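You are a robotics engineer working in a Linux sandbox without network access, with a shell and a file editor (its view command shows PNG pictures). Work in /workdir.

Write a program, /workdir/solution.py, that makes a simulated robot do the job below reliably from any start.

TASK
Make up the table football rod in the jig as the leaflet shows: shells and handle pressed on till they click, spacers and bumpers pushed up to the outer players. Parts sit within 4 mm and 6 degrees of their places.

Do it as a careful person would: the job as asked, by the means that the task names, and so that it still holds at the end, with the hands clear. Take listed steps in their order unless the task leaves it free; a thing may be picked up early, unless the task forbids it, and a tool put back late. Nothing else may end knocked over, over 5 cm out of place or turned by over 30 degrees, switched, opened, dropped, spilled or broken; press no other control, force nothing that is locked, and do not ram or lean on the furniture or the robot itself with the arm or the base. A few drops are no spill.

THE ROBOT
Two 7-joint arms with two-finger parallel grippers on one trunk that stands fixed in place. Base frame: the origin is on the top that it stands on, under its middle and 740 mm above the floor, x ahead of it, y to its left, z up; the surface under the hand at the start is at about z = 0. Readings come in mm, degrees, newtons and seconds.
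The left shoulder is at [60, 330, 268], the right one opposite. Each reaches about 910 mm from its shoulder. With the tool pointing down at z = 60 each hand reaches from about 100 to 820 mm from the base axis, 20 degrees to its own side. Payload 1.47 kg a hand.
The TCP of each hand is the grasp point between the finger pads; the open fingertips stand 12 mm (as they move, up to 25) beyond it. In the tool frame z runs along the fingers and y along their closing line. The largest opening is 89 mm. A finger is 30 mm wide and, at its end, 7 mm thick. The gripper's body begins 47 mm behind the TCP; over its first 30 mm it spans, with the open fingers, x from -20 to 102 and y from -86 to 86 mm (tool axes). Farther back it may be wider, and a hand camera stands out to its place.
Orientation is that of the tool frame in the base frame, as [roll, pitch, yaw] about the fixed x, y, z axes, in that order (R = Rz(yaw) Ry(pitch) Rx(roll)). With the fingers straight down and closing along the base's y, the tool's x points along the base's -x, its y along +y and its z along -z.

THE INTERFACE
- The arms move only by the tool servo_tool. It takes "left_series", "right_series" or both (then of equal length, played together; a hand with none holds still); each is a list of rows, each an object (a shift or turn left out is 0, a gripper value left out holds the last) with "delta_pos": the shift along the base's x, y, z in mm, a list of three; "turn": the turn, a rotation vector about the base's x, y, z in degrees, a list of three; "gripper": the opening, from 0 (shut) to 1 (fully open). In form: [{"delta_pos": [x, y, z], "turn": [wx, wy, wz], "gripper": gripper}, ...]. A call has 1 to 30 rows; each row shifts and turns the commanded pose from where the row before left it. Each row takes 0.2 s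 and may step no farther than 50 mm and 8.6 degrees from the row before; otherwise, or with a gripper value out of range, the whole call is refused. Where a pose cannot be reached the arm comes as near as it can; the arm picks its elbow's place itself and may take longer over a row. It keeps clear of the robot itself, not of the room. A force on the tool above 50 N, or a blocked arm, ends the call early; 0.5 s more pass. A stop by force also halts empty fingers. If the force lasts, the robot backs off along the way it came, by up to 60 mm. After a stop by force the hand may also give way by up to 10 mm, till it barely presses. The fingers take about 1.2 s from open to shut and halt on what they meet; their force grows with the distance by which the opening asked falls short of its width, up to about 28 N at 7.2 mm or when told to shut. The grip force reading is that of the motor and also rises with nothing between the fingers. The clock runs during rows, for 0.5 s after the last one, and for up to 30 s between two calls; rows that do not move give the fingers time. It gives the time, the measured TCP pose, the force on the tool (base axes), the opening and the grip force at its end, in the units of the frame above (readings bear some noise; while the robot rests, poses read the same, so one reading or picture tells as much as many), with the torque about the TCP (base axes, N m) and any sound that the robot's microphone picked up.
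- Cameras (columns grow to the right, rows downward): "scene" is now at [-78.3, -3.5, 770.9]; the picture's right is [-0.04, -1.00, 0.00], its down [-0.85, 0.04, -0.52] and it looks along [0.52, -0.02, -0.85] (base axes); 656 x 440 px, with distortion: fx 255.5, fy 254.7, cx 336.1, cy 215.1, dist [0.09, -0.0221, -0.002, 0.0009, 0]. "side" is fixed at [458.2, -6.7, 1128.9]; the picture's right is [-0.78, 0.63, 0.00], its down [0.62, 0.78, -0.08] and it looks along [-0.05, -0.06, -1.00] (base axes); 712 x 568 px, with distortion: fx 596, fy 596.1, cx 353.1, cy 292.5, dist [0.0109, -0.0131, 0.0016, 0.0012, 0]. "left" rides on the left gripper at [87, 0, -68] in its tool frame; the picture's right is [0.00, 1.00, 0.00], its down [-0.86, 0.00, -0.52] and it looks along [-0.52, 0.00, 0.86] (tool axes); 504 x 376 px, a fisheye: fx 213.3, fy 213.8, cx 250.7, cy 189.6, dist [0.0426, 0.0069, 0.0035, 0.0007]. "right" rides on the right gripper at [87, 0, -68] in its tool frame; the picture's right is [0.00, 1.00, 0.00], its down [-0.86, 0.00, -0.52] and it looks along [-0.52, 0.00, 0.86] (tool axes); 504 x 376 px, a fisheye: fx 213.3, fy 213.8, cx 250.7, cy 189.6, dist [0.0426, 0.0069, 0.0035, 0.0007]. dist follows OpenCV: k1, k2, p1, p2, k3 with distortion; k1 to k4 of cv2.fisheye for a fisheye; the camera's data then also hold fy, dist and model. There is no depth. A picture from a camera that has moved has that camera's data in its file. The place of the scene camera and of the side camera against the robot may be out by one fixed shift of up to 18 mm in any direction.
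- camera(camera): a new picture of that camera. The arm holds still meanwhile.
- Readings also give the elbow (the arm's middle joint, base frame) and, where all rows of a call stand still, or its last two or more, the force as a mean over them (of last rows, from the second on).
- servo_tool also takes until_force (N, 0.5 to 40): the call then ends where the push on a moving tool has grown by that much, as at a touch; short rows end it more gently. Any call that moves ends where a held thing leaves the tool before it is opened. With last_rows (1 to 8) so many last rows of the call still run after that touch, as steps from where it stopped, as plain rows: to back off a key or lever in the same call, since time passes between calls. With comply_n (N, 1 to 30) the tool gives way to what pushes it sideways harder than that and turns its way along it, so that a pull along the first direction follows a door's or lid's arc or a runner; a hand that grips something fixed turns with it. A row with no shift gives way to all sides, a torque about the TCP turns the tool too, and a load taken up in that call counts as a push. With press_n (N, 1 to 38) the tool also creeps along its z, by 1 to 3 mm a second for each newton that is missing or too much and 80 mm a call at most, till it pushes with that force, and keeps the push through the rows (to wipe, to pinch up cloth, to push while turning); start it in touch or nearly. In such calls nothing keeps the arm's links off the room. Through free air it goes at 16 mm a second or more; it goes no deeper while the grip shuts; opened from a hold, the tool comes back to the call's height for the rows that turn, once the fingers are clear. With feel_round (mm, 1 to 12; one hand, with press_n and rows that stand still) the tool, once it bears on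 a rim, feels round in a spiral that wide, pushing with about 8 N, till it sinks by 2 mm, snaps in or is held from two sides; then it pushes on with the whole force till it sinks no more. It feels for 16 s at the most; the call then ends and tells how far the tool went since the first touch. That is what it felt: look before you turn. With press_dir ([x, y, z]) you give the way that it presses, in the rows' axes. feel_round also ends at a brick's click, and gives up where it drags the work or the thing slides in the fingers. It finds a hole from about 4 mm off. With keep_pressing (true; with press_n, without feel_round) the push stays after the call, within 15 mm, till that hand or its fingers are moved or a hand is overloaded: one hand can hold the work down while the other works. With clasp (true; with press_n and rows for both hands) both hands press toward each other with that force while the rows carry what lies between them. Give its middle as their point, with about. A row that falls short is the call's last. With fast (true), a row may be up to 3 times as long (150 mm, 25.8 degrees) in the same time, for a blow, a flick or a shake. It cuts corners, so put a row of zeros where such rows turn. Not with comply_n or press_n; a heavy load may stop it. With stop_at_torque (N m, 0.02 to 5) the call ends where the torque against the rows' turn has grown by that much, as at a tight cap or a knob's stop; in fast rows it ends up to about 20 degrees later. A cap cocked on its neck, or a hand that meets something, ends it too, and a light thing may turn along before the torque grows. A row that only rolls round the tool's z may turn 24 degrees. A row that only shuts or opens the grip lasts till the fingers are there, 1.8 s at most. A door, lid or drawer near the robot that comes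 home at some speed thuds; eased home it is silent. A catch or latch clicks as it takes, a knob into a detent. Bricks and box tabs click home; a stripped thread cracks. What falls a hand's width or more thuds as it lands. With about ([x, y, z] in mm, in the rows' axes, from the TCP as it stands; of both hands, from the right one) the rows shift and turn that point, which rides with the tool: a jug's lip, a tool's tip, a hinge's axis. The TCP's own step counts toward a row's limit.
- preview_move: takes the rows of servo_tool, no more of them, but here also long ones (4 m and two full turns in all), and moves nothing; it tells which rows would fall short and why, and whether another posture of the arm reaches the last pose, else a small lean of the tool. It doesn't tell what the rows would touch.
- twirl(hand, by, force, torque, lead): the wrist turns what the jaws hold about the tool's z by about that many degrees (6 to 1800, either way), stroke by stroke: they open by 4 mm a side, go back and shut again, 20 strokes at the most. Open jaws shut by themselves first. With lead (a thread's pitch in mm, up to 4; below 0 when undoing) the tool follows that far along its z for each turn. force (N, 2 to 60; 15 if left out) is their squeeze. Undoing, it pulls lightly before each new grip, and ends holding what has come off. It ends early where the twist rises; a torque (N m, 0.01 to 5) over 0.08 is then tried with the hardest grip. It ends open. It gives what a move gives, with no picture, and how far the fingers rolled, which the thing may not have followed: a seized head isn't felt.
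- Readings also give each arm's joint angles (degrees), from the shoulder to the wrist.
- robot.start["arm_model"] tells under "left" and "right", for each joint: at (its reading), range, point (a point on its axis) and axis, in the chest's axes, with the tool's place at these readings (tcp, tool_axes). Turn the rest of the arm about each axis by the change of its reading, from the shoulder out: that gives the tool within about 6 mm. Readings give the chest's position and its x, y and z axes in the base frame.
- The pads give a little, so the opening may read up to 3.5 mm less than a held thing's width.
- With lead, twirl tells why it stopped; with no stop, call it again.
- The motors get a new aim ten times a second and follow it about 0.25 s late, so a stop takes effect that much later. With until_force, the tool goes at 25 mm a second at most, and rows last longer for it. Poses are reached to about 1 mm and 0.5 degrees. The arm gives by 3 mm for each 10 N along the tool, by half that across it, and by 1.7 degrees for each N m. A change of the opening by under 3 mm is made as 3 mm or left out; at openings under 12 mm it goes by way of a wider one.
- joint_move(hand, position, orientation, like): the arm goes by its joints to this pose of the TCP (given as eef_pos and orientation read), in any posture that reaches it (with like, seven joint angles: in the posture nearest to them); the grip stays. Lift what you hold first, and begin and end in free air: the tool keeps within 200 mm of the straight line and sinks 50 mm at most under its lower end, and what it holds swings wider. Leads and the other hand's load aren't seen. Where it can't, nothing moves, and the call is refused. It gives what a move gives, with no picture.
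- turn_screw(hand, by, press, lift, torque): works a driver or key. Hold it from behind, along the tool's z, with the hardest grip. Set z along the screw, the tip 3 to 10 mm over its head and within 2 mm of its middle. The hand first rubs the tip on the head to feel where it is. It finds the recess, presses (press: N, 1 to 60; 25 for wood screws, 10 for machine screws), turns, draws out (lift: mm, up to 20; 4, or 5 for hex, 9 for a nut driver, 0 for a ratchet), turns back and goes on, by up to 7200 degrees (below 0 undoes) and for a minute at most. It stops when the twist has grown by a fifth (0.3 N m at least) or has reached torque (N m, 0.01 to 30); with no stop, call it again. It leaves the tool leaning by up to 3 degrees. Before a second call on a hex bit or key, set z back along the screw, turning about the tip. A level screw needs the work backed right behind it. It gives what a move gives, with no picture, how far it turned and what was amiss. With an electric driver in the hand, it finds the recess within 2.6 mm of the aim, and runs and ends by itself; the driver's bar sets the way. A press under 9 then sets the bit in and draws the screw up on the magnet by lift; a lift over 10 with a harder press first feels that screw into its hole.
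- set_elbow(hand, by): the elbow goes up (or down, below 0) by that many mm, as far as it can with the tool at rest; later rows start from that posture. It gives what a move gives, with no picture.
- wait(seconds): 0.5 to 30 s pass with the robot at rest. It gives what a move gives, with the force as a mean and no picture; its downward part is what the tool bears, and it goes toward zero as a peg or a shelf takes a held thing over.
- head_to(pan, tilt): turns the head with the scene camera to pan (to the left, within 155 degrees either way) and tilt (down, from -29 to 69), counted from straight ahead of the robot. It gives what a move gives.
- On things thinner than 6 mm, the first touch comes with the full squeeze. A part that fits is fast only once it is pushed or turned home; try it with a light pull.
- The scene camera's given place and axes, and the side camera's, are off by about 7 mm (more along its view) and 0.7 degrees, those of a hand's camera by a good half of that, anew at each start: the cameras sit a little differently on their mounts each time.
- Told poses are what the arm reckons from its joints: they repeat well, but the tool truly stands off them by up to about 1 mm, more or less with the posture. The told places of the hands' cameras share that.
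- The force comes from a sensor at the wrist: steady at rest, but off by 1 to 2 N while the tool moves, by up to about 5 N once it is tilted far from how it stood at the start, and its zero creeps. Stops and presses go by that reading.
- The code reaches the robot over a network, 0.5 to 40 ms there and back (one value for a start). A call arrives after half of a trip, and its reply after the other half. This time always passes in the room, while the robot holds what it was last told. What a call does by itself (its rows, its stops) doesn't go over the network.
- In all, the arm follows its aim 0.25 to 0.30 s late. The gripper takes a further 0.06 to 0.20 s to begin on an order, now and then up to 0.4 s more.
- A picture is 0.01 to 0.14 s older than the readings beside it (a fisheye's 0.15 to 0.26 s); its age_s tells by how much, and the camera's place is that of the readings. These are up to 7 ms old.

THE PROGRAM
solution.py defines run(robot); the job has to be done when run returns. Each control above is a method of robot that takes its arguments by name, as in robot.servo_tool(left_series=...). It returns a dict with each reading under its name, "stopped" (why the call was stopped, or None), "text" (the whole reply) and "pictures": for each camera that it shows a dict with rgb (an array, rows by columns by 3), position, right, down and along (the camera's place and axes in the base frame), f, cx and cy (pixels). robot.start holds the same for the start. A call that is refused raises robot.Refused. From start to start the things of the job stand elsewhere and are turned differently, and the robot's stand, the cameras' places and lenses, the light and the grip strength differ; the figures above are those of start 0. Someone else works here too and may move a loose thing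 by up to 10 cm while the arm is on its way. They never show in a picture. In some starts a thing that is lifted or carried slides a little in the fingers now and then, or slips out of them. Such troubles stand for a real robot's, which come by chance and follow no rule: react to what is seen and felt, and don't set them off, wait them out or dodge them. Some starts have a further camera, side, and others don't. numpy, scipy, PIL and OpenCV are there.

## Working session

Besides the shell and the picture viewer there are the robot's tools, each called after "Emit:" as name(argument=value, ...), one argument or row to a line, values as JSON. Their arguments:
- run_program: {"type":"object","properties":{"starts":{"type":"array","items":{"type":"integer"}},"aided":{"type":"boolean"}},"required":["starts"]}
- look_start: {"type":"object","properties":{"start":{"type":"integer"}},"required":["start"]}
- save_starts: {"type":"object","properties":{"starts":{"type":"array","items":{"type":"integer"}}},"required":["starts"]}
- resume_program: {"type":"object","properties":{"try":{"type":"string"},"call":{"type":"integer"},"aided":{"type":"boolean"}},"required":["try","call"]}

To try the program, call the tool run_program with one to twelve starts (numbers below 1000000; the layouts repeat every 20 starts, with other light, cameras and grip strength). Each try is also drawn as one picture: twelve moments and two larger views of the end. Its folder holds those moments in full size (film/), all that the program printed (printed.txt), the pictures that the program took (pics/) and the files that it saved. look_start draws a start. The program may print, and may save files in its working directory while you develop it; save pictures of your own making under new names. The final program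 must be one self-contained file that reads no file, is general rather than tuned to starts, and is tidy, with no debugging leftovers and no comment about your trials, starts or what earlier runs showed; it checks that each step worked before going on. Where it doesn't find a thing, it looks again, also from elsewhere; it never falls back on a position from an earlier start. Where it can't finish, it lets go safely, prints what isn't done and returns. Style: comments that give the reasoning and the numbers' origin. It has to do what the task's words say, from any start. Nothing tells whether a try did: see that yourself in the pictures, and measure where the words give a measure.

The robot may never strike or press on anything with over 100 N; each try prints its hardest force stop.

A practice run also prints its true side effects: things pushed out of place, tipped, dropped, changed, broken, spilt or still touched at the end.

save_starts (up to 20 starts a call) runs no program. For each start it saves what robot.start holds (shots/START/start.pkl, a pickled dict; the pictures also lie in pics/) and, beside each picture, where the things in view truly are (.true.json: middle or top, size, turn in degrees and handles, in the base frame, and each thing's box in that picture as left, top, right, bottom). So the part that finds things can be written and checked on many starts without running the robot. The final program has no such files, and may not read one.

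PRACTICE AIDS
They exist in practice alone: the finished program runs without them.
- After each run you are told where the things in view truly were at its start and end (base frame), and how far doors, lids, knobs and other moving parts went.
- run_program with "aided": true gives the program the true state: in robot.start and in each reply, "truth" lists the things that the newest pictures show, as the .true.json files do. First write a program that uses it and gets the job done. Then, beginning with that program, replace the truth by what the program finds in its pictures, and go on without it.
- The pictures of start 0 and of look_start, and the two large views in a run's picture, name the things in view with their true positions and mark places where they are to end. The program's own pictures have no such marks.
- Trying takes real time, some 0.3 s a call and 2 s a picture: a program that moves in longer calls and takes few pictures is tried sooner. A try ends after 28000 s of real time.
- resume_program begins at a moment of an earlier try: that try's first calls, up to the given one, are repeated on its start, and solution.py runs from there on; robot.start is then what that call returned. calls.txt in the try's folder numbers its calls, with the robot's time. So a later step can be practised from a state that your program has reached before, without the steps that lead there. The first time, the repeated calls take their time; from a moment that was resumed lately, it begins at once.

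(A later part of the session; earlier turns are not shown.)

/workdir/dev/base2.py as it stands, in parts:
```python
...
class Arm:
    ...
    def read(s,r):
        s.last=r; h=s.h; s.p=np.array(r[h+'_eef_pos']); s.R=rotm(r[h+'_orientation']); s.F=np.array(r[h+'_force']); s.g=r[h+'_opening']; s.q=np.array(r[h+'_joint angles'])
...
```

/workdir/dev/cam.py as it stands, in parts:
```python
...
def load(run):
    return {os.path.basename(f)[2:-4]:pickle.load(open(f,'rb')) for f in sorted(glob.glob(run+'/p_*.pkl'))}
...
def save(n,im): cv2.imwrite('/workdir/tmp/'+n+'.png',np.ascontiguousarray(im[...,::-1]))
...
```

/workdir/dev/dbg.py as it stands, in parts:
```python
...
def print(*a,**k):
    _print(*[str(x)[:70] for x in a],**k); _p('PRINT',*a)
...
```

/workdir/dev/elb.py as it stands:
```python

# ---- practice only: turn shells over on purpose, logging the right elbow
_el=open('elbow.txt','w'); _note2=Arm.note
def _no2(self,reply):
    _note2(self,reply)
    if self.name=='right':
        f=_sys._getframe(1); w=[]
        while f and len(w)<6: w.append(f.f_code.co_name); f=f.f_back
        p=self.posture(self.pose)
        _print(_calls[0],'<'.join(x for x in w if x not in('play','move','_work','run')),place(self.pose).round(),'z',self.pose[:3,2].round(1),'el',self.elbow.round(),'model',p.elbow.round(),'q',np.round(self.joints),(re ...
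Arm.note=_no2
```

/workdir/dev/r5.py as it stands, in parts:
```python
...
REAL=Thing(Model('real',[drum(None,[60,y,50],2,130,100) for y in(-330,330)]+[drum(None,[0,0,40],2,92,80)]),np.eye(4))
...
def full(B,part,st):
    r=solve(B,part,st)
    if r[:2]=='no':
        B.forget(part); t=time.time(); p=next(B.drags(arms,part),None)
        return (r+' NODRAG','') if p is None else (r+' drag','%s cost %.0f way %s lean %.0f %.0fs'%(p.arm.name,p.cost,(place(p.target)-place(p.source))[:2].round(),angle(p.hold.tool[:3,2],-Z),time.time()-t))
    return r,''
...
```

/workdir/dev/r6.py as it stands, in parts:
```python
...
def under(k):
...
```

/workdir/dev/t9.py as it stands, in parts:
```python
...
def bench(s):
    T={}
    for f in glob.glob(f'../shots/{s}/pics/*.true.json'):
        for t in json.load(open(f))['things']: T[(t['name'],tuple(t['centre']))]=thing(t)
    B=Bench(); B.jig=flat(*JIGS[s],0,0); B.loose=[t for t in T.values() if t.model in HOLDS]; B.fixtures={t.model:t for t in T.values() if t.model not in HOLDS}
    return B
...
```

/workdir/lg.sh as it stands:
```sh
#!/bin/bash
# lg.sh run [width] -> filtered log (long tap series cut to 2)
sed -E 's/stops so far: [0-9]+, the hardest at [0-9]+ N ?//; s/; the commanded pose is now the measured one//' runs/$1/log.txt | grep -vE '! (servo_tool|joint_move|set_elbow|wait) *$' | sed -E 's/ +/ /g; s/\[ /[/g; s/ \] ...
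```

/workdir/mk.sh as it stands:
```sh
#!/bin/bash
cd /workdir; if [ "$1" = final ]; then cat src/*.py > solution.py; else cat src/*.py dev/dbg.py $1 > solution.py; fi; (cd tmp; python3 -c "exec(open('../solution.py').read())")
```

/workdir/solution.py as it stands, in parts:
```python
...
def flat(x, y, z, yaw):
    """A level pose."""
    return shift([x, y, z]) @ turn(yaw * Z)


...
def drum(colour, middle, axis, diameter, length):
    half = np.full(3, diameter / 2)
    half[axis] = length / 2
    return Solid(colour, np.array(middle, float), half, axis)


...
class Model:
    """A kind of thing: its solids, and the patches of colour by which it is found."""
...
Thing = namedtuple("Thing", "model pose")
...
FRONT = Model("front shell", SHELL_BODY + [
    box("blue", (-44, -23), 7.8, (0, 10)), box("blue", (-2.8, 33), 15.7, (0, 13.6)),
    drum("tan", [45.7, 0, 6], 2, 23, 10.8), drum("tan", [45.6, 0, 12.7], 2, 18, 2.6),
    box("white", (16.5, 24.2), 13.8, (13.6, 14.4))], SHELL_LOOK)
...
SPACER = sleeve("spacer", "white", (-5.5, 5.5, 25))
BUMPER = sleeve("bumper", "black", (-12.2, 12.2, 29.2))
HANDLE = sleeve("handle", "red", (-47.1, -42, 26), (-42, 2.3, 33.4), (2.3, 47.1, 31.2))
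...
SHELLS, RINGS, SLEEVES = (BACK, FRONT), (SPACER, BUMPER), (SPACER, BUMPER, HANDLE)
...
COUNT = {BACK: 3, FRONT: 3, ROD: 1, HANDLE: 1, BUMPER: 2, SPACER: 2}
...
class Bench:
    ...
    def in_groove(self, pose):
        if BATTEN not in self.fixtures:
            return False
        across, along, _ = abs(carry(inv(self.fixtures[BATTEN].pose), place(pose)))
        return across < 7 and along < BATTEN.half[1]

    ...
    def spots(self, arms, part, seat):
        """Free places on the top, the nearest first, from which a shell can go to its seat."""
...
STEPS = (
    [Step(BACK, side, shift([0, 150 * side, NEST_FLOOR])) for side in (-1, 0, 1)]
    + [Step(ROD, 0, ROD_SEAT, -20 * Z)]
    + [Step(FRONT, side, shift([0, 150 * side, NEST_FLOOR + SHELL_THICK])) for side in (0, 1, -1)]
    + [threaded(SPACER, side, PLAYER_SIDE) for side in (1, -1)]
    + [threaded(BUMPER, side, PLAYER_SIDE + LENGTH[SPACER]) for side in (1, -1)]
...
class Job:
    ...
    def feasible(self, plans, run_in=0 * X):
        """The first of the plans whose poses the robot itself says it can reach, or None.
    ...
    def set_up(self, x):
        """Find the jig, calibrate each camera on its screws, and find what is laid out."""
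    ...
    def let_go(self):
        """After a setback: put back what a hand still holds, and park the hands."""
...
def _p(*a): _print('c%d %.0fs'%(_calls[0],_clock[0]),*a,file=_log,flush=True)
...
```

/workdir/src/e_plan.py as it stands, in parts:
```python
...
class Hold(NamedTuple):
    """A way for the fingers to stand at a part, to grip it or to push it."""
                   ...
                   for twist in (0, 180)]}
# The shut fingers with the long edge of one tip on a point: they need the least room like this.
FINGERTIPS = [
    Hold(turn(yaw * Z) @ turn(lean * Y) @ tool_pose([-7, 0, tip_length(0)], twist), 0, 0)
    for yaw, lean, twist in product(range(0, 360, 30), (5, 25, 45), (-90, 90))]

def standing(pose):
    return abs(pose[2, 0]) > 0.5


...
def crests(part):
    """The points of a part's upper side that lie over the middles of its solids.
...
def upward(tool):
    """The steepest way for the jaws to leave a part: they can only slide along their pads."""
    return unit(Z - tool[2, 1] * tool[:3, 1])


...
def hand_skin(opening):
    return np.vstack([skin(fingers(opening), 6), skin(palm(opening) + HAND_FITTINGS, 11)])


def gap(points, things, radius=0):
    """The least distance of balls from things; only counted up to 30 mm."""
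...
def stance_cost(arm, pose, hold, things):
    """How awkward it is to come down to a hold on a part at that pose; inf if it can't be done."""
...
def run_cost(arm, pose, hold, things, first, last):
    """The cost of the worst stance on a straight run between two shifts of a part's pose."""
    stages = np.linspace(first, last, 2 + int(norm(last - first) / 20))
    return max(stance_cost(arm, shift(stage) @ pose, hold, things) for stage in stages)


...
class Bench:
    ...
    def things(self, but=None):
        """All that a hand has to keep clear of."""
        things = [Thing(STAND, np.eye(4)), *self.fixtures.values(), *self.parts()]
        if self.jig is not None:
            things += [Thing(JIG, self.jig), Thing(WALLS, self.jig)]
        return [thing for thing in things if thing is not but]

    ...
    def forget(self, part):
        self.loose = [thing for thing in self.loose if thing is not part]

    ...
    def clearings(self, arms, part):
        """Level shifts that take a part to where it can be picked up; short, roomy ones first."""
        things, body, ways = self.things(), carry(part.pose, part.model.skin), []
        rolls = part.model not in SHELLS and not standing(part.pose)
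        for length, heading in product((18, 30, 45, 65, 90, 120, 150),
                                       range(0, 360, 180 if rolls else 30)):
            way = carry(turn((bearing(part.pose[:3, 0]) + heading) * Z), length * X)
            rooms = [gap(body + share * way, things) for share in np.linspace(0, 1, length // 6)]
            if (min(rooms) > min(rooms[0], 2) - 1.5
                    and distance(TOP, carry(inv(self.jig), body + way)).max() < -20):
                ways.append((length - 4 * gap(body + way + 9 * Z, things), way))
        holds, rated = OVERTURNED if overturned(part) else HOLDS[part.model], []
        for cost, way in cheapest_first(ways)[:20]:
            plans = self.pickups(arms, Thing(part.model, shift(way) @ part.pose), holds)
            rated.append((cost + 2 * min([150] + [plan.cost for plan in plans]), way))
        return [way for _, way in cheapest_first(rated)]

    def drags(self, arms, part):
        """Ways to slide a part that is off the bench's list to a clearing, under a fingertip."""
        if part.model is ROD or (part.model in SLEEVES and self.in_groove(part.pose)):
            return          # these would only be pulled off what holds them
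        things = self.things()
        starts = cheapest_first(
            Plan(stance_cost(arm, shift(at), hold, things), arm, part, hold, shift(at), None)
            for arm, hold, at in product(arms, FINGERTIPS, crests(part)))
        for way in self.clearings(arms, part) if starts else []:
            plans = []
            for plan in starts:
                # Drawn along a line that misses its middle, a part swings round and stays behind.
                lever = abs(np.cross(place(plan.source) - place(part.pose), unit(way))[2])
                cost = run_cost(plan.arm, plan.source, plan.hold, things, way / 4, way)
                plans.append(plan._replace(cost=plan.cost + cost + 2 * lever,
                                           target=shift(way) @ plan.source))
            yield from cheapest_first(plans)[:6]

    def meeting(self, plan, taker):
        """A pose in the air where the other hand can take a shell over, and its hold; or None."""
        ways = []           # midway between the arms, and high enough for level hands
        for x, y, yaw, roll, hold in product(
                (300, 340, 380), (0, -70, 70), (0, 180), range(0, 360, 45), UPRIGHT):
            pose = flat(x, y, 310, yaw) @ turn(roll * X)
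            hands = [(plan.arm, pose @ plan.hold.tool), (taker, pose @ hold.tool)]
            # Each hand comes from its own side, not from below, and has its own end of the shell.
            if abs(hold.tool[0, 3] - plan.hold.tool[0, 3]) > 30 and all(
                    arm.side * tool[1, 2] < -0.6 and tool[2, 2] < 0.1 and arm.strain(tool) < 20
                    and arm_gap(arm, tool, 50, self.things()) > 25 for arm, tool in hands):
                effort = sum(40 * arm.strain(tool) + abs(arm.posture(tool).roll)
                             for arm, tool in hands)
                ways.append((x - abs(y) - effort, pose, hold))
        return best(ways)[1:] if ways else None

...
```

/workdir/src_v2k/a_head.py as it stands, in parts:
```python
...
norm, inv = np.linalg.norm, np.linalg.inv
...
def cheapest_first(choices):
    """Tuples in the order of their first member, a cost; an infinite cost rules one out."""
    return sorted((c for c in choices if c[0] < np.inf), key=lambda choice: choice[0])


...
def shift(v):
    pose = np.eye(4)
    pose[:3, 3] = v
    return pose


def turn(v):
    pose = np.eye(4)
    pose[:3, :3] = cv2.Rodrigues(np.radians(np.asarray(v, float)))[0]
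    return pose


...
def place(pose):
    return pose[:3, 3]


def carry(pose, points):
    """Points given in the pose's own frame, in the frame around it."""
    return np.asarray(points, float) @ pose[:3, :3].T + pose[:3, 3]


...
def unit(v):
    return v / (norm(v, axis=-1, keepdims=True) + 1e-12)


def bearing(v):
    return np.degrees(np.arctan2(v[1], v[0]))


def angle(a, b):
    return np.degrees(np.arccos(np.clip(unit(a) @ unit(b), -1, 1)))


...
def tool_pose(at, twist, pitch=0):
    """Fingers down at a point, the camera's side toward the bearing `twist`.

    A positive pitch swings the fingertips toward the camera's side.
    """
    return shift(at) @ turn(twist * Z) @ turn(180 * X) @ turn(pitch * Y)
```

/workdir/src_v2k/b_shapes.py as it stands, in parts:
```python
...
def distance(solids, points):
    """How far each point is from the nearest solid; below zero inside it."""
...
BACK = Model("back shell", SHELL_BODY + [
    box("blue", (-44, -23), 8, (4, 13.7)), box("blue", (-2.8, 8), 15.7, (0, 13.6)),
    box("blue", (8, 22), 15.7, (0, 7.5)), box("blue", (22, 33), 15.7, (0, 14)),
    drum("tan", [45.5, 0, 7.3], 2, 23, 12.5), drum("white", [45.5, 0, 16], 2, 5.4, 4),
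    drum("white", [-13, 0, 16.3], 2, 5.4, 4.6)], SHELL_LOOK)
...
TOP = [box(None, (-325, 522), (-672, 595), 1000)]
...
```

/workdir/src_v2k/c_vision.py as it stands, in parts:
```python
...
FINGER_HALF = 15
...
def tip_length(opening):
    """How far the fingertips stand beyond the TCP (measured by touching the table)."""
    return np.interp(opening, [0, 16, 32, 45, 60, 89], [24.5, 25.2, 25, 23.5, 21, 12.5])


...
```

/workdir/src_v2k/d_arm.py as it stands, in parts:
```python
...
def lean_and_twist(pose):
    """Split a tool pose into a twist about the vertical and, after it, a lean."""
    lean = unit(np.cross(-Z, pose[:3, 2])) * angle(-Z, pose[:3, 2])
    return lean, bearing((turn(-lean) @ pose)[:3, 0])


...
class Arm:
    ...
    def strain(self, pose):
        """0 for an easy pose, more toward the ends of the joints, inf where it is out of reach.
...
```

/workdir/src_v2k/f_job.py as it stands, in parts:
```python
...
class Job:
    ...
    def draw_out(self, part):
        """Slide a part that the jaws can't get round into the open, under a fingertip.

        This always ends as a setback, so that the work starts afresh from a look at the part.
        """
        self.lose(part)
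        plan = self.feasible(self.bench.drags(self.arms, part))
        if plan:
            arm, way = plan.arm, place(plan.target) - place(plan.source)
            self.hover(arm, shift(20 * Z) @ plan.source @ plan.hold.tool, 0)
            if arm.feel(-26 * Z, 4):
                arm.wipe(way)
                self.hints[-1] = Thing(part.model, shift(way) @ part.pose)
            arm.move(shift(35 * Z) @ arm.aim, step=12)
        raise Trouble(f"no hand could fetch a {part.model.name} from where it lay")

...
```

```bash
cd /workdir/dev && cat > r7.py <<'PY'
from r6 import *
s,B,part,st=under(int(sys.argv[1])); B.forget(part); things=B.things()
import collections; why=collections.Counter(); ok=[]
for arm,hold,at in product(arms,FINGERTIPS,crests(part)):
    tool=shift(at)@hold.tool; c=stance_cost(arm,shift(at),hold,things)
    if c<np.inf: ok.append((round(c),arm.name,at.round(),round(angle(tool[:3,2],-Z)),round(lean_and_twist(tool)[1]))); continue
    if max(arm.strain(tool),arm.strain(shift(60*Z)@tool))==np.inf: why[arm.name,'strain']+=1; continue
    why[arm.name,tuple(t.model.name for t in things if min(gap(carry(shift(u*upward(tool))@tool,hand_skin(0)),[t]) for u in (0,16,40))<1.5)]+=1
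print(why); print(len(ok)); [print(o) for o in sorted(ok,key=lambda o:o[0])[:8]]
print([w[:2].round().tolist() for w in B.clearings(arms,part)])
PY
python3 r7.py 0; python3 r7.py 97
```

```text
Counter({('left', 'strain'): 683, ('right', 'strain'): 526, ('right', ('rod',)): 238, ('left', ('rod',)): 123, ('right', ('stand', 'rod')): 60, ('left', ('stand', 'rod')): 32, ('right', ('back shell', 'rod', 'jig')): 14, ('right', ('back shell', 'rod')): 11, ('left', ('back shell', 'rod', 'jig')): 10, ('left', ('stand', 'back shell', 'rod', 'jig')): 6, ('right', ('stand',)): 6, ('left', ('back shell', 'rod')): 5, ('right', ('stand', 'back shell', 'rod', 'jig')): 4, ('left', ('stand', 'back shell', 'rod')): 3, ('right', ('stand', 'back shell', 'rod')): 3, ('left', ('rod', 'jig')): 2, ('right', ('rod', 'jig')): 2})
0
[[65.0, 1.0], [90.0, 2.0], [79.0, -44.0], [16.0, -9.0], [57.0, -32.0], [-16.0, 9.0], [-15.0, -9.0], [-18.0, -0.0], [-15.0, -26.0], [-9.0, 15.0], [-9.0, -16.0], [9.0, -15.0], [9.0, 16.0], [15.0, 9.0], [-0.0, 18.0], [0.0, -18.0], [18.0, 0.0], [45.0, 1.0], [1.0, -30.0], [15.0, -26.0]]
Counter({('left', 'strain'): 646, ('right', 'strain'): 510, ('right', ('rod',)): 252, ('left', ('rod',)): 155, ('right', ('stand', 'rod')): 70, ('left', ('stand', 'rod')): 41, ('right', ('back shell', 'rod', 'jig')): 18, ('left', ('back shell', 'rod', 'jig')): 12, ('right', ('back shell', 'rod')): 6, ('left', ('stand', 'back shell', 'rod')): 4, ('left', ('stand', 'back shell', 'rod', 'jig')): 4, ('right', ('stand', 'back shell', 'rod')): 4, ('left', ('back shell', 'rod')): 2, ('right', ('stand', 'back shell', 'rod', 'jig')): 2, ('right', ('stand',)): 2})
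0
[[63.0, -17.0], [87.0, -24.0], [87.0, 23.0], [63.0, -64.0], [46.0, -46.0], [44.0, 11.0], [43.0, -12.0], [-17.0, -5.0], [-17.0, 5.0], [-13.0, -13.0], [-13.0, 13.0], [-5.0, -17.0], [-5.0, 17.0], [13.0, 13.0], [13.0, -13.0], [5.0, 17.0], [17.0, 5.0], [17.0, -5.0], [5.0, -17.0], [-21.0, -21.0]]
```

```bash
cd /workdir && python3 - <<'PY'
p='src/e_plan.py'; s=open(p).read()
def sub(a,b):
    global s
    assert s.count(a)==1,a
    s=s.replace(a,b)
sub(s[s.index('# The shut fingers with the long edge'):s.index('def standing(')],
'''# The shut fingers with their tips' long edge on a point, where they need the least room, or with
# the short one, which lets the hand lean along the rod.
FINGERTIPS = [
    Hold(turn(yaw * Z) @ turn(lean * Y) @ tool_pose([-edge, 0, tip_length(0)], twist), 0, 0,
         cost=2 * edge) for yaw, lean in product(range(0, 360, 30), (5, 25, 45))
    for twist, edge in ((-90, 7), (90, 7), (0, FINGER_HALF), (180, FINGER_HALF))]


''')
sub('for cost, way in cheapest_first(ways)[:20]:','for cost, way in ways:')
sub(s[s.index('        for way in self.clearings(arms, part) if starts'):s.index('    def meeting(')],
'''        for way in self.clearings(arms, part) if starts else []:
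            # Drawn along a line that misses its middle, a part swings round and stays behind.
            across = np.cross(Z, unit(way))
            plans = sorted(starts, key=lambda plan: plan.cost + abs(
                (place(plan.source) - place(part.pose)) @ across))
            yield from islice((
                plan._replace(target=shift(way) @ plan.source) for plan in plans
                if run_cost(plan.arm, plan.source, plan.hold, things, way / 4, way)
                < plan.cost + 60), 6)

''')
open(p,'w').write(s)
PY
./mk.sh dev/elb.py; cd dev; time OMP_NUM_THREADS=1 timeout 560 python3 r6.py 0 24 97
```

```text
[('no pick drag', 3)]
0 no pick drag L2 jigx 190 rel [   0. -260.]/-89 abs [ 190. -300.] right cost 56 way [   3. -150.] lean 25 23s
24 no pick drag L7 jigx 240 rel [   4. -254.]/86 abs [ 244. -344.] right cost 65 way [-40. -20.] lean 25 36s
97 no pick drag L2 jigx 190 rel [   7. -262.]/-105 abs [ 197. -302.] right cost 68 way [ 63. -64.] lean 25 18s
real	0m41.774s
user	1m17.256s
sys	0m0.063s
```

```bash
cd /workdir && sed -i 's/plans = sorted(starts, key=lambda plan: plan.cost + abs(/plans = sorted(starts, key=lambda plan: plan.cost + 2 * abs(/' src/e_plan.py && cat dev/colx.py dev/dragx.py; grep -nE "camera" runs/048_start342/calls.txt | awk -F'[: ]' '{printf "%s@%s ",$2,$3}' | fold -w 200 | sed -n 2,5p
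```

```text
_su=Job.set_up
def _set_up(self,x):
    _su(self,x); B=self.bench
    B.loose=[t for t in B.loose if not (t.model in SHELLS and (B.on_jig(t) or t.pose[0,3]<160))]
    for s in STEPS[:2]: B.placed[s]=Thing(BACK,B.jig@s.seat)
    del STEPS[3:]
Job.set_up=_set_up
_un=Job.unplaced
Job.unplaced=lambda self,m:_un(self,m) or [STEPS[0]]

def _work(self):
    self.let_go(); self.set_up(400); self.hints.clear(); COUNT[HANDLE]=0
    self.find_missing()
    parts=sorted([t for t in self.bench.loose if t.model is BACK],key=lambda t:t.pose[0,3])[:2]+sorted([t for t in self.bench.loose if t.model is FRONT],key=lambda t:-t.pose[1,3])[:2]
    ALL=list(FINGERTIPS)
    for part,lean in zip(parts,(None,45,5,25)):
        FINGERTIPS[:]=[h for h in ALL if lean is None or abs(angle(h.tool[:3,2],-Z)-lean)<1]
        try: self.draw_out(part)
        except Trouble as t: print(t); self.let_go()
Job.work=_work
26.5 86@143.7 94@156.6 101@167.6 105@176.8 113@194.1 120@204.3 127@215.2 130@222.6 139@236.8 147@247.5 155@259.1 158@264.6 164@278.1 179@304.1 192@325.1 194@329.5 202@347.2 209@360.5 216@371.2 220@379
.8 238@414.9 245@426.8 252@437.6 254@442.0 272@476.9 284@499.4 286@502.8 289@508.5 296@526.8 299@529.9 302@534.4 308@552.2 310@554.5 313@559.0 319@576.9 321@579.1 324@583.6 331@601.8 333@604.0 336@608
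.5 343@627.3 345@629.5 348@634.0 355@652.2 358@655.3 361@659.6 368@678.1 371@681.4 377@689.6 383@707.5 386@710.8 389@715.4 396@734.0 398@736.2 401@740.7 407@758.6 409@760.8 412@765.3 418@783.0 420@785
.2 423@789.7 430@808.8 433@812.0 439@820.1 445@837.8 448@841.1 451@845.7 458@864.1 460@866.3 463@870.8 470@889.7 472@892.0 475@896.4 481@914.3 483@916.5 486@921.1 493@939.7 495@942.0 498@946.6 504@964
```

```bash
cd /workdir && cat > dev/underx.py <<'PY'

_su=Job.set_up
def _set_up(self,x):
    _su(self,x); B=self.bench
    B.loose=[t for t in B.loose if t.model in SLEEVES and B.in_groove(t.pose)]
    for s in STEPS[:6]: B.placed[s]=Thing(s.model,B.jig@s.seat); self.done.add(s); self.short[s]=0
    self.snapped|=set(STEPS[4:6]); self.hints=[Thing(FRONT,flat(240,-340,0,-90))]; del STEPS[7:]
    COUNT[HANDLE]=0; COUNT[SPACER]=0; COUNT[BUMPER]=0; B.loose=[]
Job.set_up=_set_up
SETBACKS=5
PY
./mk.sh dev/underx.py
```

```text
(no output)
```

Emit:
resume_program(
  try="048_start342",
  call=302,
  aided=true,
)

```text
start 342: the program ran to its end; ended at 826 s after 154 calls; force stops 0; side effects: none; picture: runs/049_start342/film.png
truly, at the start (base frame, mm): player back shell middle [287.0, 316.0, 10.0], turned -79.0 degrees; player back shell middle [452.0, 284.0, 10.0], turned 36.0 degrees; player back shell middle [160.0, 237.0, 10.0], turned -100.0 degrees; steel rod middle [331.0, -19.0, 30.0], turned 1.0 degrees; nylon spacer middle [428.0, 123.0, 22.0], turned 90.0 degrees; rubber bumper middle [427.0, 68.0, 25.0], turned 90.0 degrees; nylon spacer middle [427.0, -152.0, 22.0], turned 90.0 degrees; rubber bumper middle [427.0, -207.0, 25.0], turned 90.0 degrees; player front shell middle [419.0, -409.0, 7.0], turned -38.0 degrees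; player front shell middle [225.0, -324.0, 7.0], turned 157.0 degrees; player front shell middle [249.0, -593.0, 7.0], turned 84.0 degrees; rod handle middle [427.0, -44.0, 27.0], turned -90.0 degrees; leaflet middle [577.0, -30.0, 133.0], turned -94.0 degrees; rod rest middle [331.0, -17.0, 16.0], turned -89.0 degrees; grooved batten middle [427.0, -42.0, 6.0], turned -90.0 degrees
truly, at the end (base frame, mm): player back shell middle [191.0, 110.0, 34.0], turned -90.0 degrees; player back shell middle [191.0, -189.0, 34.0], turned -90.0 degrees; player back shell middle [191.0, -39.0, 34.0], turned -90.0 degrees; steel rod middle [206.0, -72.0, 38.0], turned 0.0 degrees; nylon spacer middle [428.0, 123.0, 22.0], turned 90.0 degrees; rubber bumper middle [427.0, 68.0, 25.0], turned 90.0 degrees; nylon spacer middle [427.0, -152.0, 22.0], turned 90.0 degrees; rubber bumper middle [427.0, -207.0, 25.0], turned 90.0 degrees; player front shell middle [191.0, 109.0, 45.0], turned -90.0 degrees; player front shell middle [191.0, -189.0, 45.0], turned -90.0 degrees; player front shell middle [190.0, -39.0, 45.0], turned -90.0 degrees; rod handle middle [427.0, -44.0, 27.0], turned -90.0 degrees
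Setback: no hand could fetch a front shell from where it lay.
The rod is made up.
```

```bash
cd /workdir; ./lg.sh 049_start342 170 | tail -32
```

```text
c68 seen lea bat rod fr[168 114]/0:0.77 fr[172 -191]/-1:0.70 fr[168 -42]/-2:0.64 ba[184 -167]/124:0.55 ba[183 81]/-122:0.51 fr[192 -302]/-99:0.48 ba[181 -66]/-125:0.46 ba
c75 STUDY front [22, 23, 24] [240 -340 0] -> fr [190.1 -300.7 1.2] up [0 0.1 1] err [-0.3 -0.7 1.4] -0.7 tilt 0
c75 DRAG? right front [190.1 -300.7 0] cost 59 at [181 -288 13.6] way [0.9 -150 0] tw 0/25
c81 feel draw_out r [0 0 -26] -> True went [-0.3 0.4 -19.9] at [177.5 -287.6 42.2] F [0.3 0.2 0.2] g 0.0
c83 PRINT Setback: no hand could fetch a front from where it lay.
c96 STUDY front [25, 26, 27] [191 -450.7 0] -> fr [190.8 -450.2 0.8] up [0 0 1] err [-0.4 -0.1 1] 0.1 tilt 0
c99 TAKE right front cost 65 w 25.6 [190.8 -450.2 0] tw -89/24 -> [189 -190.9 38] tw 0/24
c102 fit locate front [28] [2.6 -0.2 0.3 0 -0.2 -0.6] share 0.84 pres 0.72 err [0.1 -0.1 0.5] -0.0 tilt 0
c102 fit locate front [28] [0.1 -1.3 0.3 -0.1 -0.2 1.4] share 0.85 pres 0.72 err [0.1 -0.1 0.5] -0.0 tilt 0
c110 fit see_load front [29] [-0.5 0.1 -0.3 0.1 0.9 -0.5] share 0.86 pres 0.60 err [-1.2 -0.4 0.4] -0.3 tilt 0
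c112 feel lay r [0 0 -16] -> True went [0.5 0.6 -10.3] at [174.7 -190.3 71.7] F [0.2 0.5 0.4] g 26.1
c120 fit inspect front [30, 31] [0.6 0.5 1 0 -1.5 0.1] share 0.88 pres 0.75 err [-0.6 -0.4 0.2] 0.1 tilt 1
c125 feel push r [0 0 -13.7] -> True went [-0.6 -0.3 -7.1] at [204.4 -191.2 77.5] F [0.3 0.2 0.3] g 0.0
c128 ! servo_tool heard: snap 24
c131 PUSH the right front short 0.6 snapped True tw 45/0 seat-truth err [-2 -1.9 0.2] 0.0 tilt 0
c136 fit inspect rod [32, 33] [0.7 -0.9 -0.5 0 0 0.1] share 0.61 pres 0.51 err [-1.1 -0.7 -0.5] 0.1 tilt 90
c141 fit inspect front [34, 35] [1.1 0.8 -0.7 0 -0.2 -0.3] share 0.81 pres 0.75 err [0 -1.1 -0.5] -0.2 tilt 0
c145 fit inspect front [36, 37] [1.1 -0.2 -0.8 0 -0.1 0.4] share 0.83 pres 0.75 err [-1 -0.1 -0.6] 0.5 tilt 0
c150 fit inspect front [38, 39] [1.4 1 -0.4 0 -0.3 0.1] share 0.88 pres 0.77 err [-0.6 -0.9 -0.2] 0.1 tilt 0
c154 PRINT The rod is made up.
c154 END real 381 cpu 46
```

```bash
cd /workdir && cat runs/0{31,38,39,40,41,45,46,47,48}_*/printed.txt | grep Setback | sed -E 's/in row [0-9]+ \((left|right) hand\)//; s/(left|right|middle) //; s/[0-9.]+ mm//' | cut -c1-66 | sort | uniq -c | sort -rn; grep -lE "(bumper|spacer|handle|rod) does not lie where|not on the (bumper|spacer|handle|rod)" runs/*/printed.txt | tr '\n' ' '
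```

```text
     24 Setback: the hand fell short of its aim.
     19 Setback: no hand could fetch a front shell from where it lay.
     19 Setback: no hand could fetch a back shell from where it lay.
     15 Setback: stopped : the held thing the tool; the commanded pose is 
     15 Setback: a back shell does not lie where it did.
     11 Setback: stopped : the held thing the tool; 
      7 Setback: stopped : the held thing the tool; t
      6 Setback: a front shell does not lie where it did.
      4 Setback: the back shell does not drop into its seat.
      3 Setback: the jaws shut to , not on the front shell.
      3 Setback: stopped : the arm was blocked (forearm on something outsi
      2 Setback: the bumper does not go over the rod's end.
      1 Setback: the spacer does not go over the rod's end.
      1 Setback: the front shell does not lie in its seat.
      1 Setback: the front shell does not drop into its seat.
      1 Setback: the back shell has slid too far in the jaws.
      1 Setback: stopped : the held thing the tool;
      1 Setback: stopped : the force on the tool passed i
      1 Setback: joint_move was refused: it found no way there; nothing mo
      1 Setback: a spacer does not lie where it did.
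      1 Setback: a bumper does not lie where it did.
runs/014_start3/printed.txt runs/041_start229/printed.txt runs/048_start355/printed.txt 
```

```bash
cd /workdir && python3 - <<'PY'
import glob,json
for r in ('048_start355','041_start229'):
    P=sorted(glob.glob(f'runs/{r}/pics/*.json'))
    print(r,len(P),' '.join('%s:%s'%(p.split('/')[-1][:5],[round(v) for v in json.load(open(p))['position']]) for p in P[-32:]).replace(', ',','))
PY
```

```text
048_start355 103 501_l:[400,106,368] 504_l:[400,342,356] 507_r:[260,-276,179] 509_r:[408,-337,179] 511_r:[322,-472,146] 514_r:[204,1,145] 517_r:[70,6,208] 520_r:[125,-56,209] 524_r:[594,-417,209] 525_r:[594,-417,209] 527_r:[478,-533,195] 531_r:[330,-12,367] 534_r:[330,-143,369] 537_l:[329,-145,368] 539_l:[330,-14,368] 542_r:[322,-200,144] 544_r:[409,-334,178] 548_r:[261,-396,178] 554_r:[407,-339,167] 561_r:[288,-363,65] 583_r:[323,-131,147] 590_r:[225,-353,121] 623_r:[154,-126,179] 625_r:[215,21,179] 637_r:[154,47,178] 640_r:[216,-102,179] 645_l:[80,23,176] 648_l:[228,-39,178] 651_l:[227,110,178] 655_l:[80,171,179] 657_l:[45,-94,144] 660_l:[236,-94,144]
041_start229 100 414_r:[592,-690,137] 421_r:[133,8,165] 429_r:[154,9,178] 432_r:[302,-52,178] 455_r:[349,-572,120] 462_r:[321,-290,148] 472_l:[178,-351,178] 474_l:[327,-289,178] 494_l:[479,-58,147] 501_l:[420,-34,179] 504_l:[568,28,178] 506_l:[481,161,144] 514_l:[484,94,147] 522_l:[255,25,150] 544_r:[472,-162,148] 552_r:[275,-371,150] 574_l:[475,-114,147] 581_l:[255,32,148] 604_r:[472,-216,148] 611_r:[275,-377,146] 632_r:[479,-53,148] 641_r:[255,-410,147] 664_r:[256,-227,178] 666_r:[316,-80,179] 679_r:[255,-54,179] 681_r:[316,-202,179] 683_r:[302,-202,178] 687_r:[154,-141,179] 689_r:[154,10,178] 691_r:[302,72,178] 698_l:[178,-227,179] 702_l:[327,-289,178]
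```

```bash
cd /workdir && python3 - <<'PY'
from PIL import Image
import glob
F=[glob.glob(p)[0] for p in ('runs/048_start355/pics/511_r*.png','runs/048_start355/pics/531_r*.png','runs/048_start355/pics/544_r*.png','runs/041_start229/pics/494_l*.png','runs/041_start229/pics/501_l*.png','runs/041_start229/pics/514_l*.png')]
im=Image.new('RGB',(504*3,376*2))
for i,f in enumerate(F): im.paste(Image.open(f),(504*(i%3),376*(i//3)))
im.save('tmp/m.png')
PY
```

```text
(no output)
```

View /workdir/tmp/m.png

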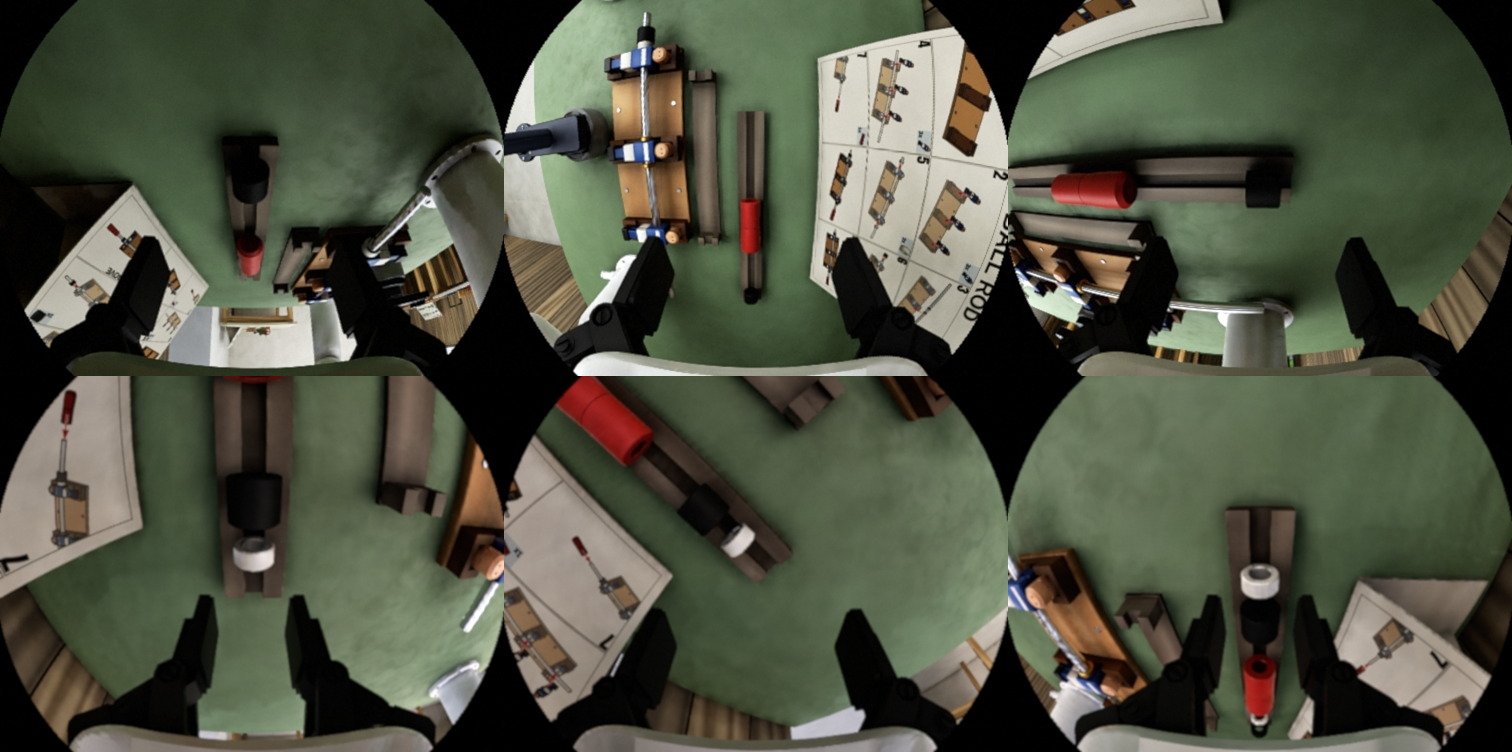

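```bash
cd /workdir && sed -i 's/raise Trouble(f"no hand could fetch a {part.model.name} from where it lay")/raise Trouble(f"a {part.model.name} lay where no hand could grip it")/' src/f_job.py && ./mk.sh dev/elb.py && cd dev && cat > r8.py <<'PY'
# planner on shells by the columns
from r5 import *
def bycol(k):
    rng=np.random.default_rng(k); s=int(rng.integers(20)); B=bench(s); i=[0,1,2,4,5,6][k%6]; st=STEPS[i]; m=st.model
    for x in STEPS[:i]:
        B.placed[x]=Thing(x.model,B.jig@x.seat); c=[t for t in B.loose if t.model is x.model]; B.forget(c[rng.integers(len(c))])
    side=1 if m is BACK else -1
    B.forget(min([t for t in B.loose if t.model is m],key=lambda t:norm(place(t.pose)-[60,330*side,0])))
    while 1:
        p=flat(rng.uniform(60,230),side*rng.uniform(90,520),0,rng.uniform(0,360)); body=carry(p,m.skin)
        if norm(place(p)-[60,330*side,0])<190 and gap(body,[REAL]+B.things()[1:])>3 and distance(TOP,carry(inv(B.jig),body)).max()<0: break
    part=Thing(m,p); B.loose.append(part); return s,B,part,st
def one8(k):
    s,B,part,st=bycol(k); p=part.pose; r,x=full(B,part,st)
    return r,'L%d jig %s %s %s/%.0f %s'%(s,B.jig[:2,3],part.model.name[:2],place(p)[:2].round(),bearing(p[:3,0]),x)
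if __name__=='__main__':
    A=sys.argv[1:]; K=range(int(A[0])) if len(A)==1 else list(map(int,A))
    with Pool(2) as P: O=P.map(one8,K,1)
    import collections; print(collections.Counter(o[0] for o in O).most_common())
    for k,o in zip(K,O):
        if 'NODRAG' in o[0] or len(A)>1: print(k,*o)
PY
time OMP_NUM_THREADS=1 python3 r8.py 120
```

```text
[('direct', 73), ('aside', 26), ('no pick drag', 21)]
real	4m37.799s
user	9m4.910s
sys	0m0.153s
```

```bash
cd /workdir/dev; time OMP_NUM_THREADS=1 timeout 570 python3 r5.py f 210 | cut -c1-150
```

```text
[('open', 125), ('over', 55), ('direct', 19), ('no over drag', 6), ('aside', 3), ('no pick drag', 2)]
11 no over drag L2 fr [ 210. -343.]/25 up [ 0.  0. -1.] ['stand', 'rod'] right cost 39 way [ 37. -26.] lean 25 31s
28 no pick drag L13 ba [312. 196.]/119 up [0.  0.4 0.9] ['rod', 'jig'] left cost 19 way [ 2. 65.] lean 5 36s
47 no over drag L1 fr [ 239. -362.]/72 up [ 0.  0. -1.] ['rod'] right cost 30 way [29. -9.] lean 5 40s
107 no over drag L2 ba [337. 232.]/28 up [ 0.  0. -1.] ['rod'] left cost 19 way [-42.  80.] lean 5 74s
117 no over drag L2 fr [ 216. -316.]/-109 up [ 0.  0. -1.] ['rod'] right cost 40 way [64. 13.] lean 25 37s
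127 no over drag L10 ba [474.  61.]/-149 up [0.  1.  0.2] ['leaflet', 'batten', 'spacer'] right cost 35 way [-23.  39.] lean 5 42s
150 no pick drag L10 fr [ 223. -698.]/-63 up [0. 0. 1.] ['walls'] right cost 19 way [ 1. 18.] lean 5 12s
207 no over drag L2 fr [ 191. -259.]/-57 up [0.6 0.7 0.4] ['back shell', 'rod', 'jig'] right cost 39 way [-14. -27.] lean 25 17s
real	3m22.523s
user	6m26.191s
sys	0m0.151s
```

```bash
cd /workdir && for f in runs/0{22,27,29,31,38,45,46,47}_*/log.txt; do awk '/ TAKE /{t=$5" "$6} /PRINT Setback.*left the tool/{print t}' $f; done | awk '{print $1}' | sort | uniq -c; ls -d runs/0{22,27,29,31,38,45,46,47}_* | wc -l; for f in runs/0{22,27,29,31,38,45,46,47}_*/log.txt; do awk -v f=$f '/ TAKE /{t=$5; s=$0} /PRINT Setback.*left the tool/{if(t!="back"&&t!="front"){w=1; print f, t}} w&&/STUDY/{print "   ", $0; w=0}' $f; done | sed -E 's/ +/ /g' | cut -c1-170
```

```text
     10 back
     18 front
      4 spacer
86
runs/027_start57/log.txt spacer
 c507 886s STUDY spacer [79, 80, 81] [405.9 27.7 38. ] -> None err [ 150.9 -353.3 1. ] -89.6 tilt 90
runs/045_start297/log.txt spacer
 c487 738s STUDY spacer [60, 61, 62] [378.5 392.4 38. ] -> sp [411.9 406.9 6. ] up [-1. 0. 0.] 
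runs/045_start297/log.txt spacer
 c508 784s STUDY spacer [64, 65, 66] [267.6 455.7 38. ] -> sp [236.5 496.5 12.5] up [0. 0. 1.] 
runs/045_start297/log.txt spacer
 c583 908s STUDY spacer [70, 71, 72] [393.6 17.7 38. ] -> sp [457.4 78.8 23. ] up [ 0. -0. 1.] 
```

```bash
cd /workdir/dev && cat > r9.py <<'PY'
# fallen sleeves, with drags
import r1
from r1 import *
_s=r1.solve
def solve2(B,part,st):
    r=_s(B,part,st)
    if r[:2]=='no':
        B.forget(part); p=next(B.drags(arms,part),None); B.loose.append(part)
        if p is None: return r+' NODRAG'
        q=Thing(part.model,shift(place(p.target)-place(p.source))@part.pose); B.forget(part); B.loose.append(q); r2=_s(B,q,st)
        return 'drag ok' if r2[:2]!='no' else r+' drag '+r2
    return r
r1.solve=solve2
if __name__=='__main__':
    with Pool(2) as P: O=P.map(r1.one,range(int(sys.argv[1])),1)
    import collections; print(collections.Counter(o[0] for o in O).most_common())
    for k,o in enumerate(O):
        if o[0][:2]=='no': print(k,*o)
PY
time OMP_NUM_THREADS=1 timeout 570 python3 r9.py 150 | cut -c1-150
```

```text
[('direct', 105), ('berth', 23), ('drag ok', 16), ('nopick NODRAG', 3), ('nopick drag nopick', 2), ('noplace drag noplace', 1)]
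10 noplace drag noplace L15 sp stand leaf 156 batten 9 rest 0
49 nopick drag nopick L0 ha yaw89 leaf 20 batten 2 rest 30
82 nopick NODRAG L14 bu yaw62 leaf 20 batten 3 rest 30
108 nopick NODRAG L0 bu yaw159 leaf 22 batten 0 rest 30
124 nopick drag nopick L17 ha yaw102 leaf 22 batten 0 rest 30
143 nopick NODRAG L18 bu yaw1 leaf 85 batten 6 rest 3
real	8m24.459s
user	15m55.412s
sys	0m0.261s
```

```bash
cd /workdir && cat > dev/virtx.py <<'PY'

_REAL=Thing(Model('real',[drum(None,[60,y,50],2,130,100) for y in(-330,330)]+[drum(None,[0,0,40],2,92,80)]),np.eye(4))
def _work(self):
    self.let_go(); self.set_up(400); B=self.bench; self.hints.clear()
    rng=np.random.default_rng(int(abs(B.jig[:2,3].sum())*1000)); keep=[t for t in B.loose if t.model in SLEEVES]
    for k in range(24):
        i=[0,2,6,4][k%4]; st=STEPS[i]; m=st.model; side=1 if m is BACK else -1
        B.loose=list(keep); B.placed={x:Thing(x.model,B.jig@x.seat) for x in STEPS[:i]}
        while 1:
            p=flat(rng.uniform(60,230),side*rng.uniform(150,500),0,rng.uniform(0,360)); body=carry(p,m.skin)
            if norm(place(p)-[60,330*side,0])<150 and gap(body,[_REAL]+B.things()[1:])>3 and distance(TOP,carry(inv(B.jig),body)).max()<0: break
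        part=Thing(m,p); B.loose.append(part); n=_calls[0]; run_in=B.jig[:3,:3]@st.run_in
        P=B.plans(self.arms,part,[B.jig@st.seat],run_in,True); how='direct'; plan=self.feasible(P,run_in)
        if not plan:
            how='aside'; Q=B.plans(self.arms,part,list(islice(B.spots(self.arms,part,B.jig@st.seat),8)),-20*Z,False); plan=self.feasible(Q,-20*Z)
            how+='(%d,%d)'%(len(P),len(Q))
        if not plan:
            how+=' drag'; B.forget(part); plan=self.feasible(B.drags(self.arms,part))
        _p('VIRT',k,m.name[:2],place(p)[:2].round(),round(bearing(p[:3,0])),how,'OK' if plan else 'NONE',_calls[0]-n,'calls')
    B.loose=keep; B.placed={}
Job.work=_work
PY
./mk.sh dev/virtx.py; cp -r src src_v2l
```

```text
(no output)
```

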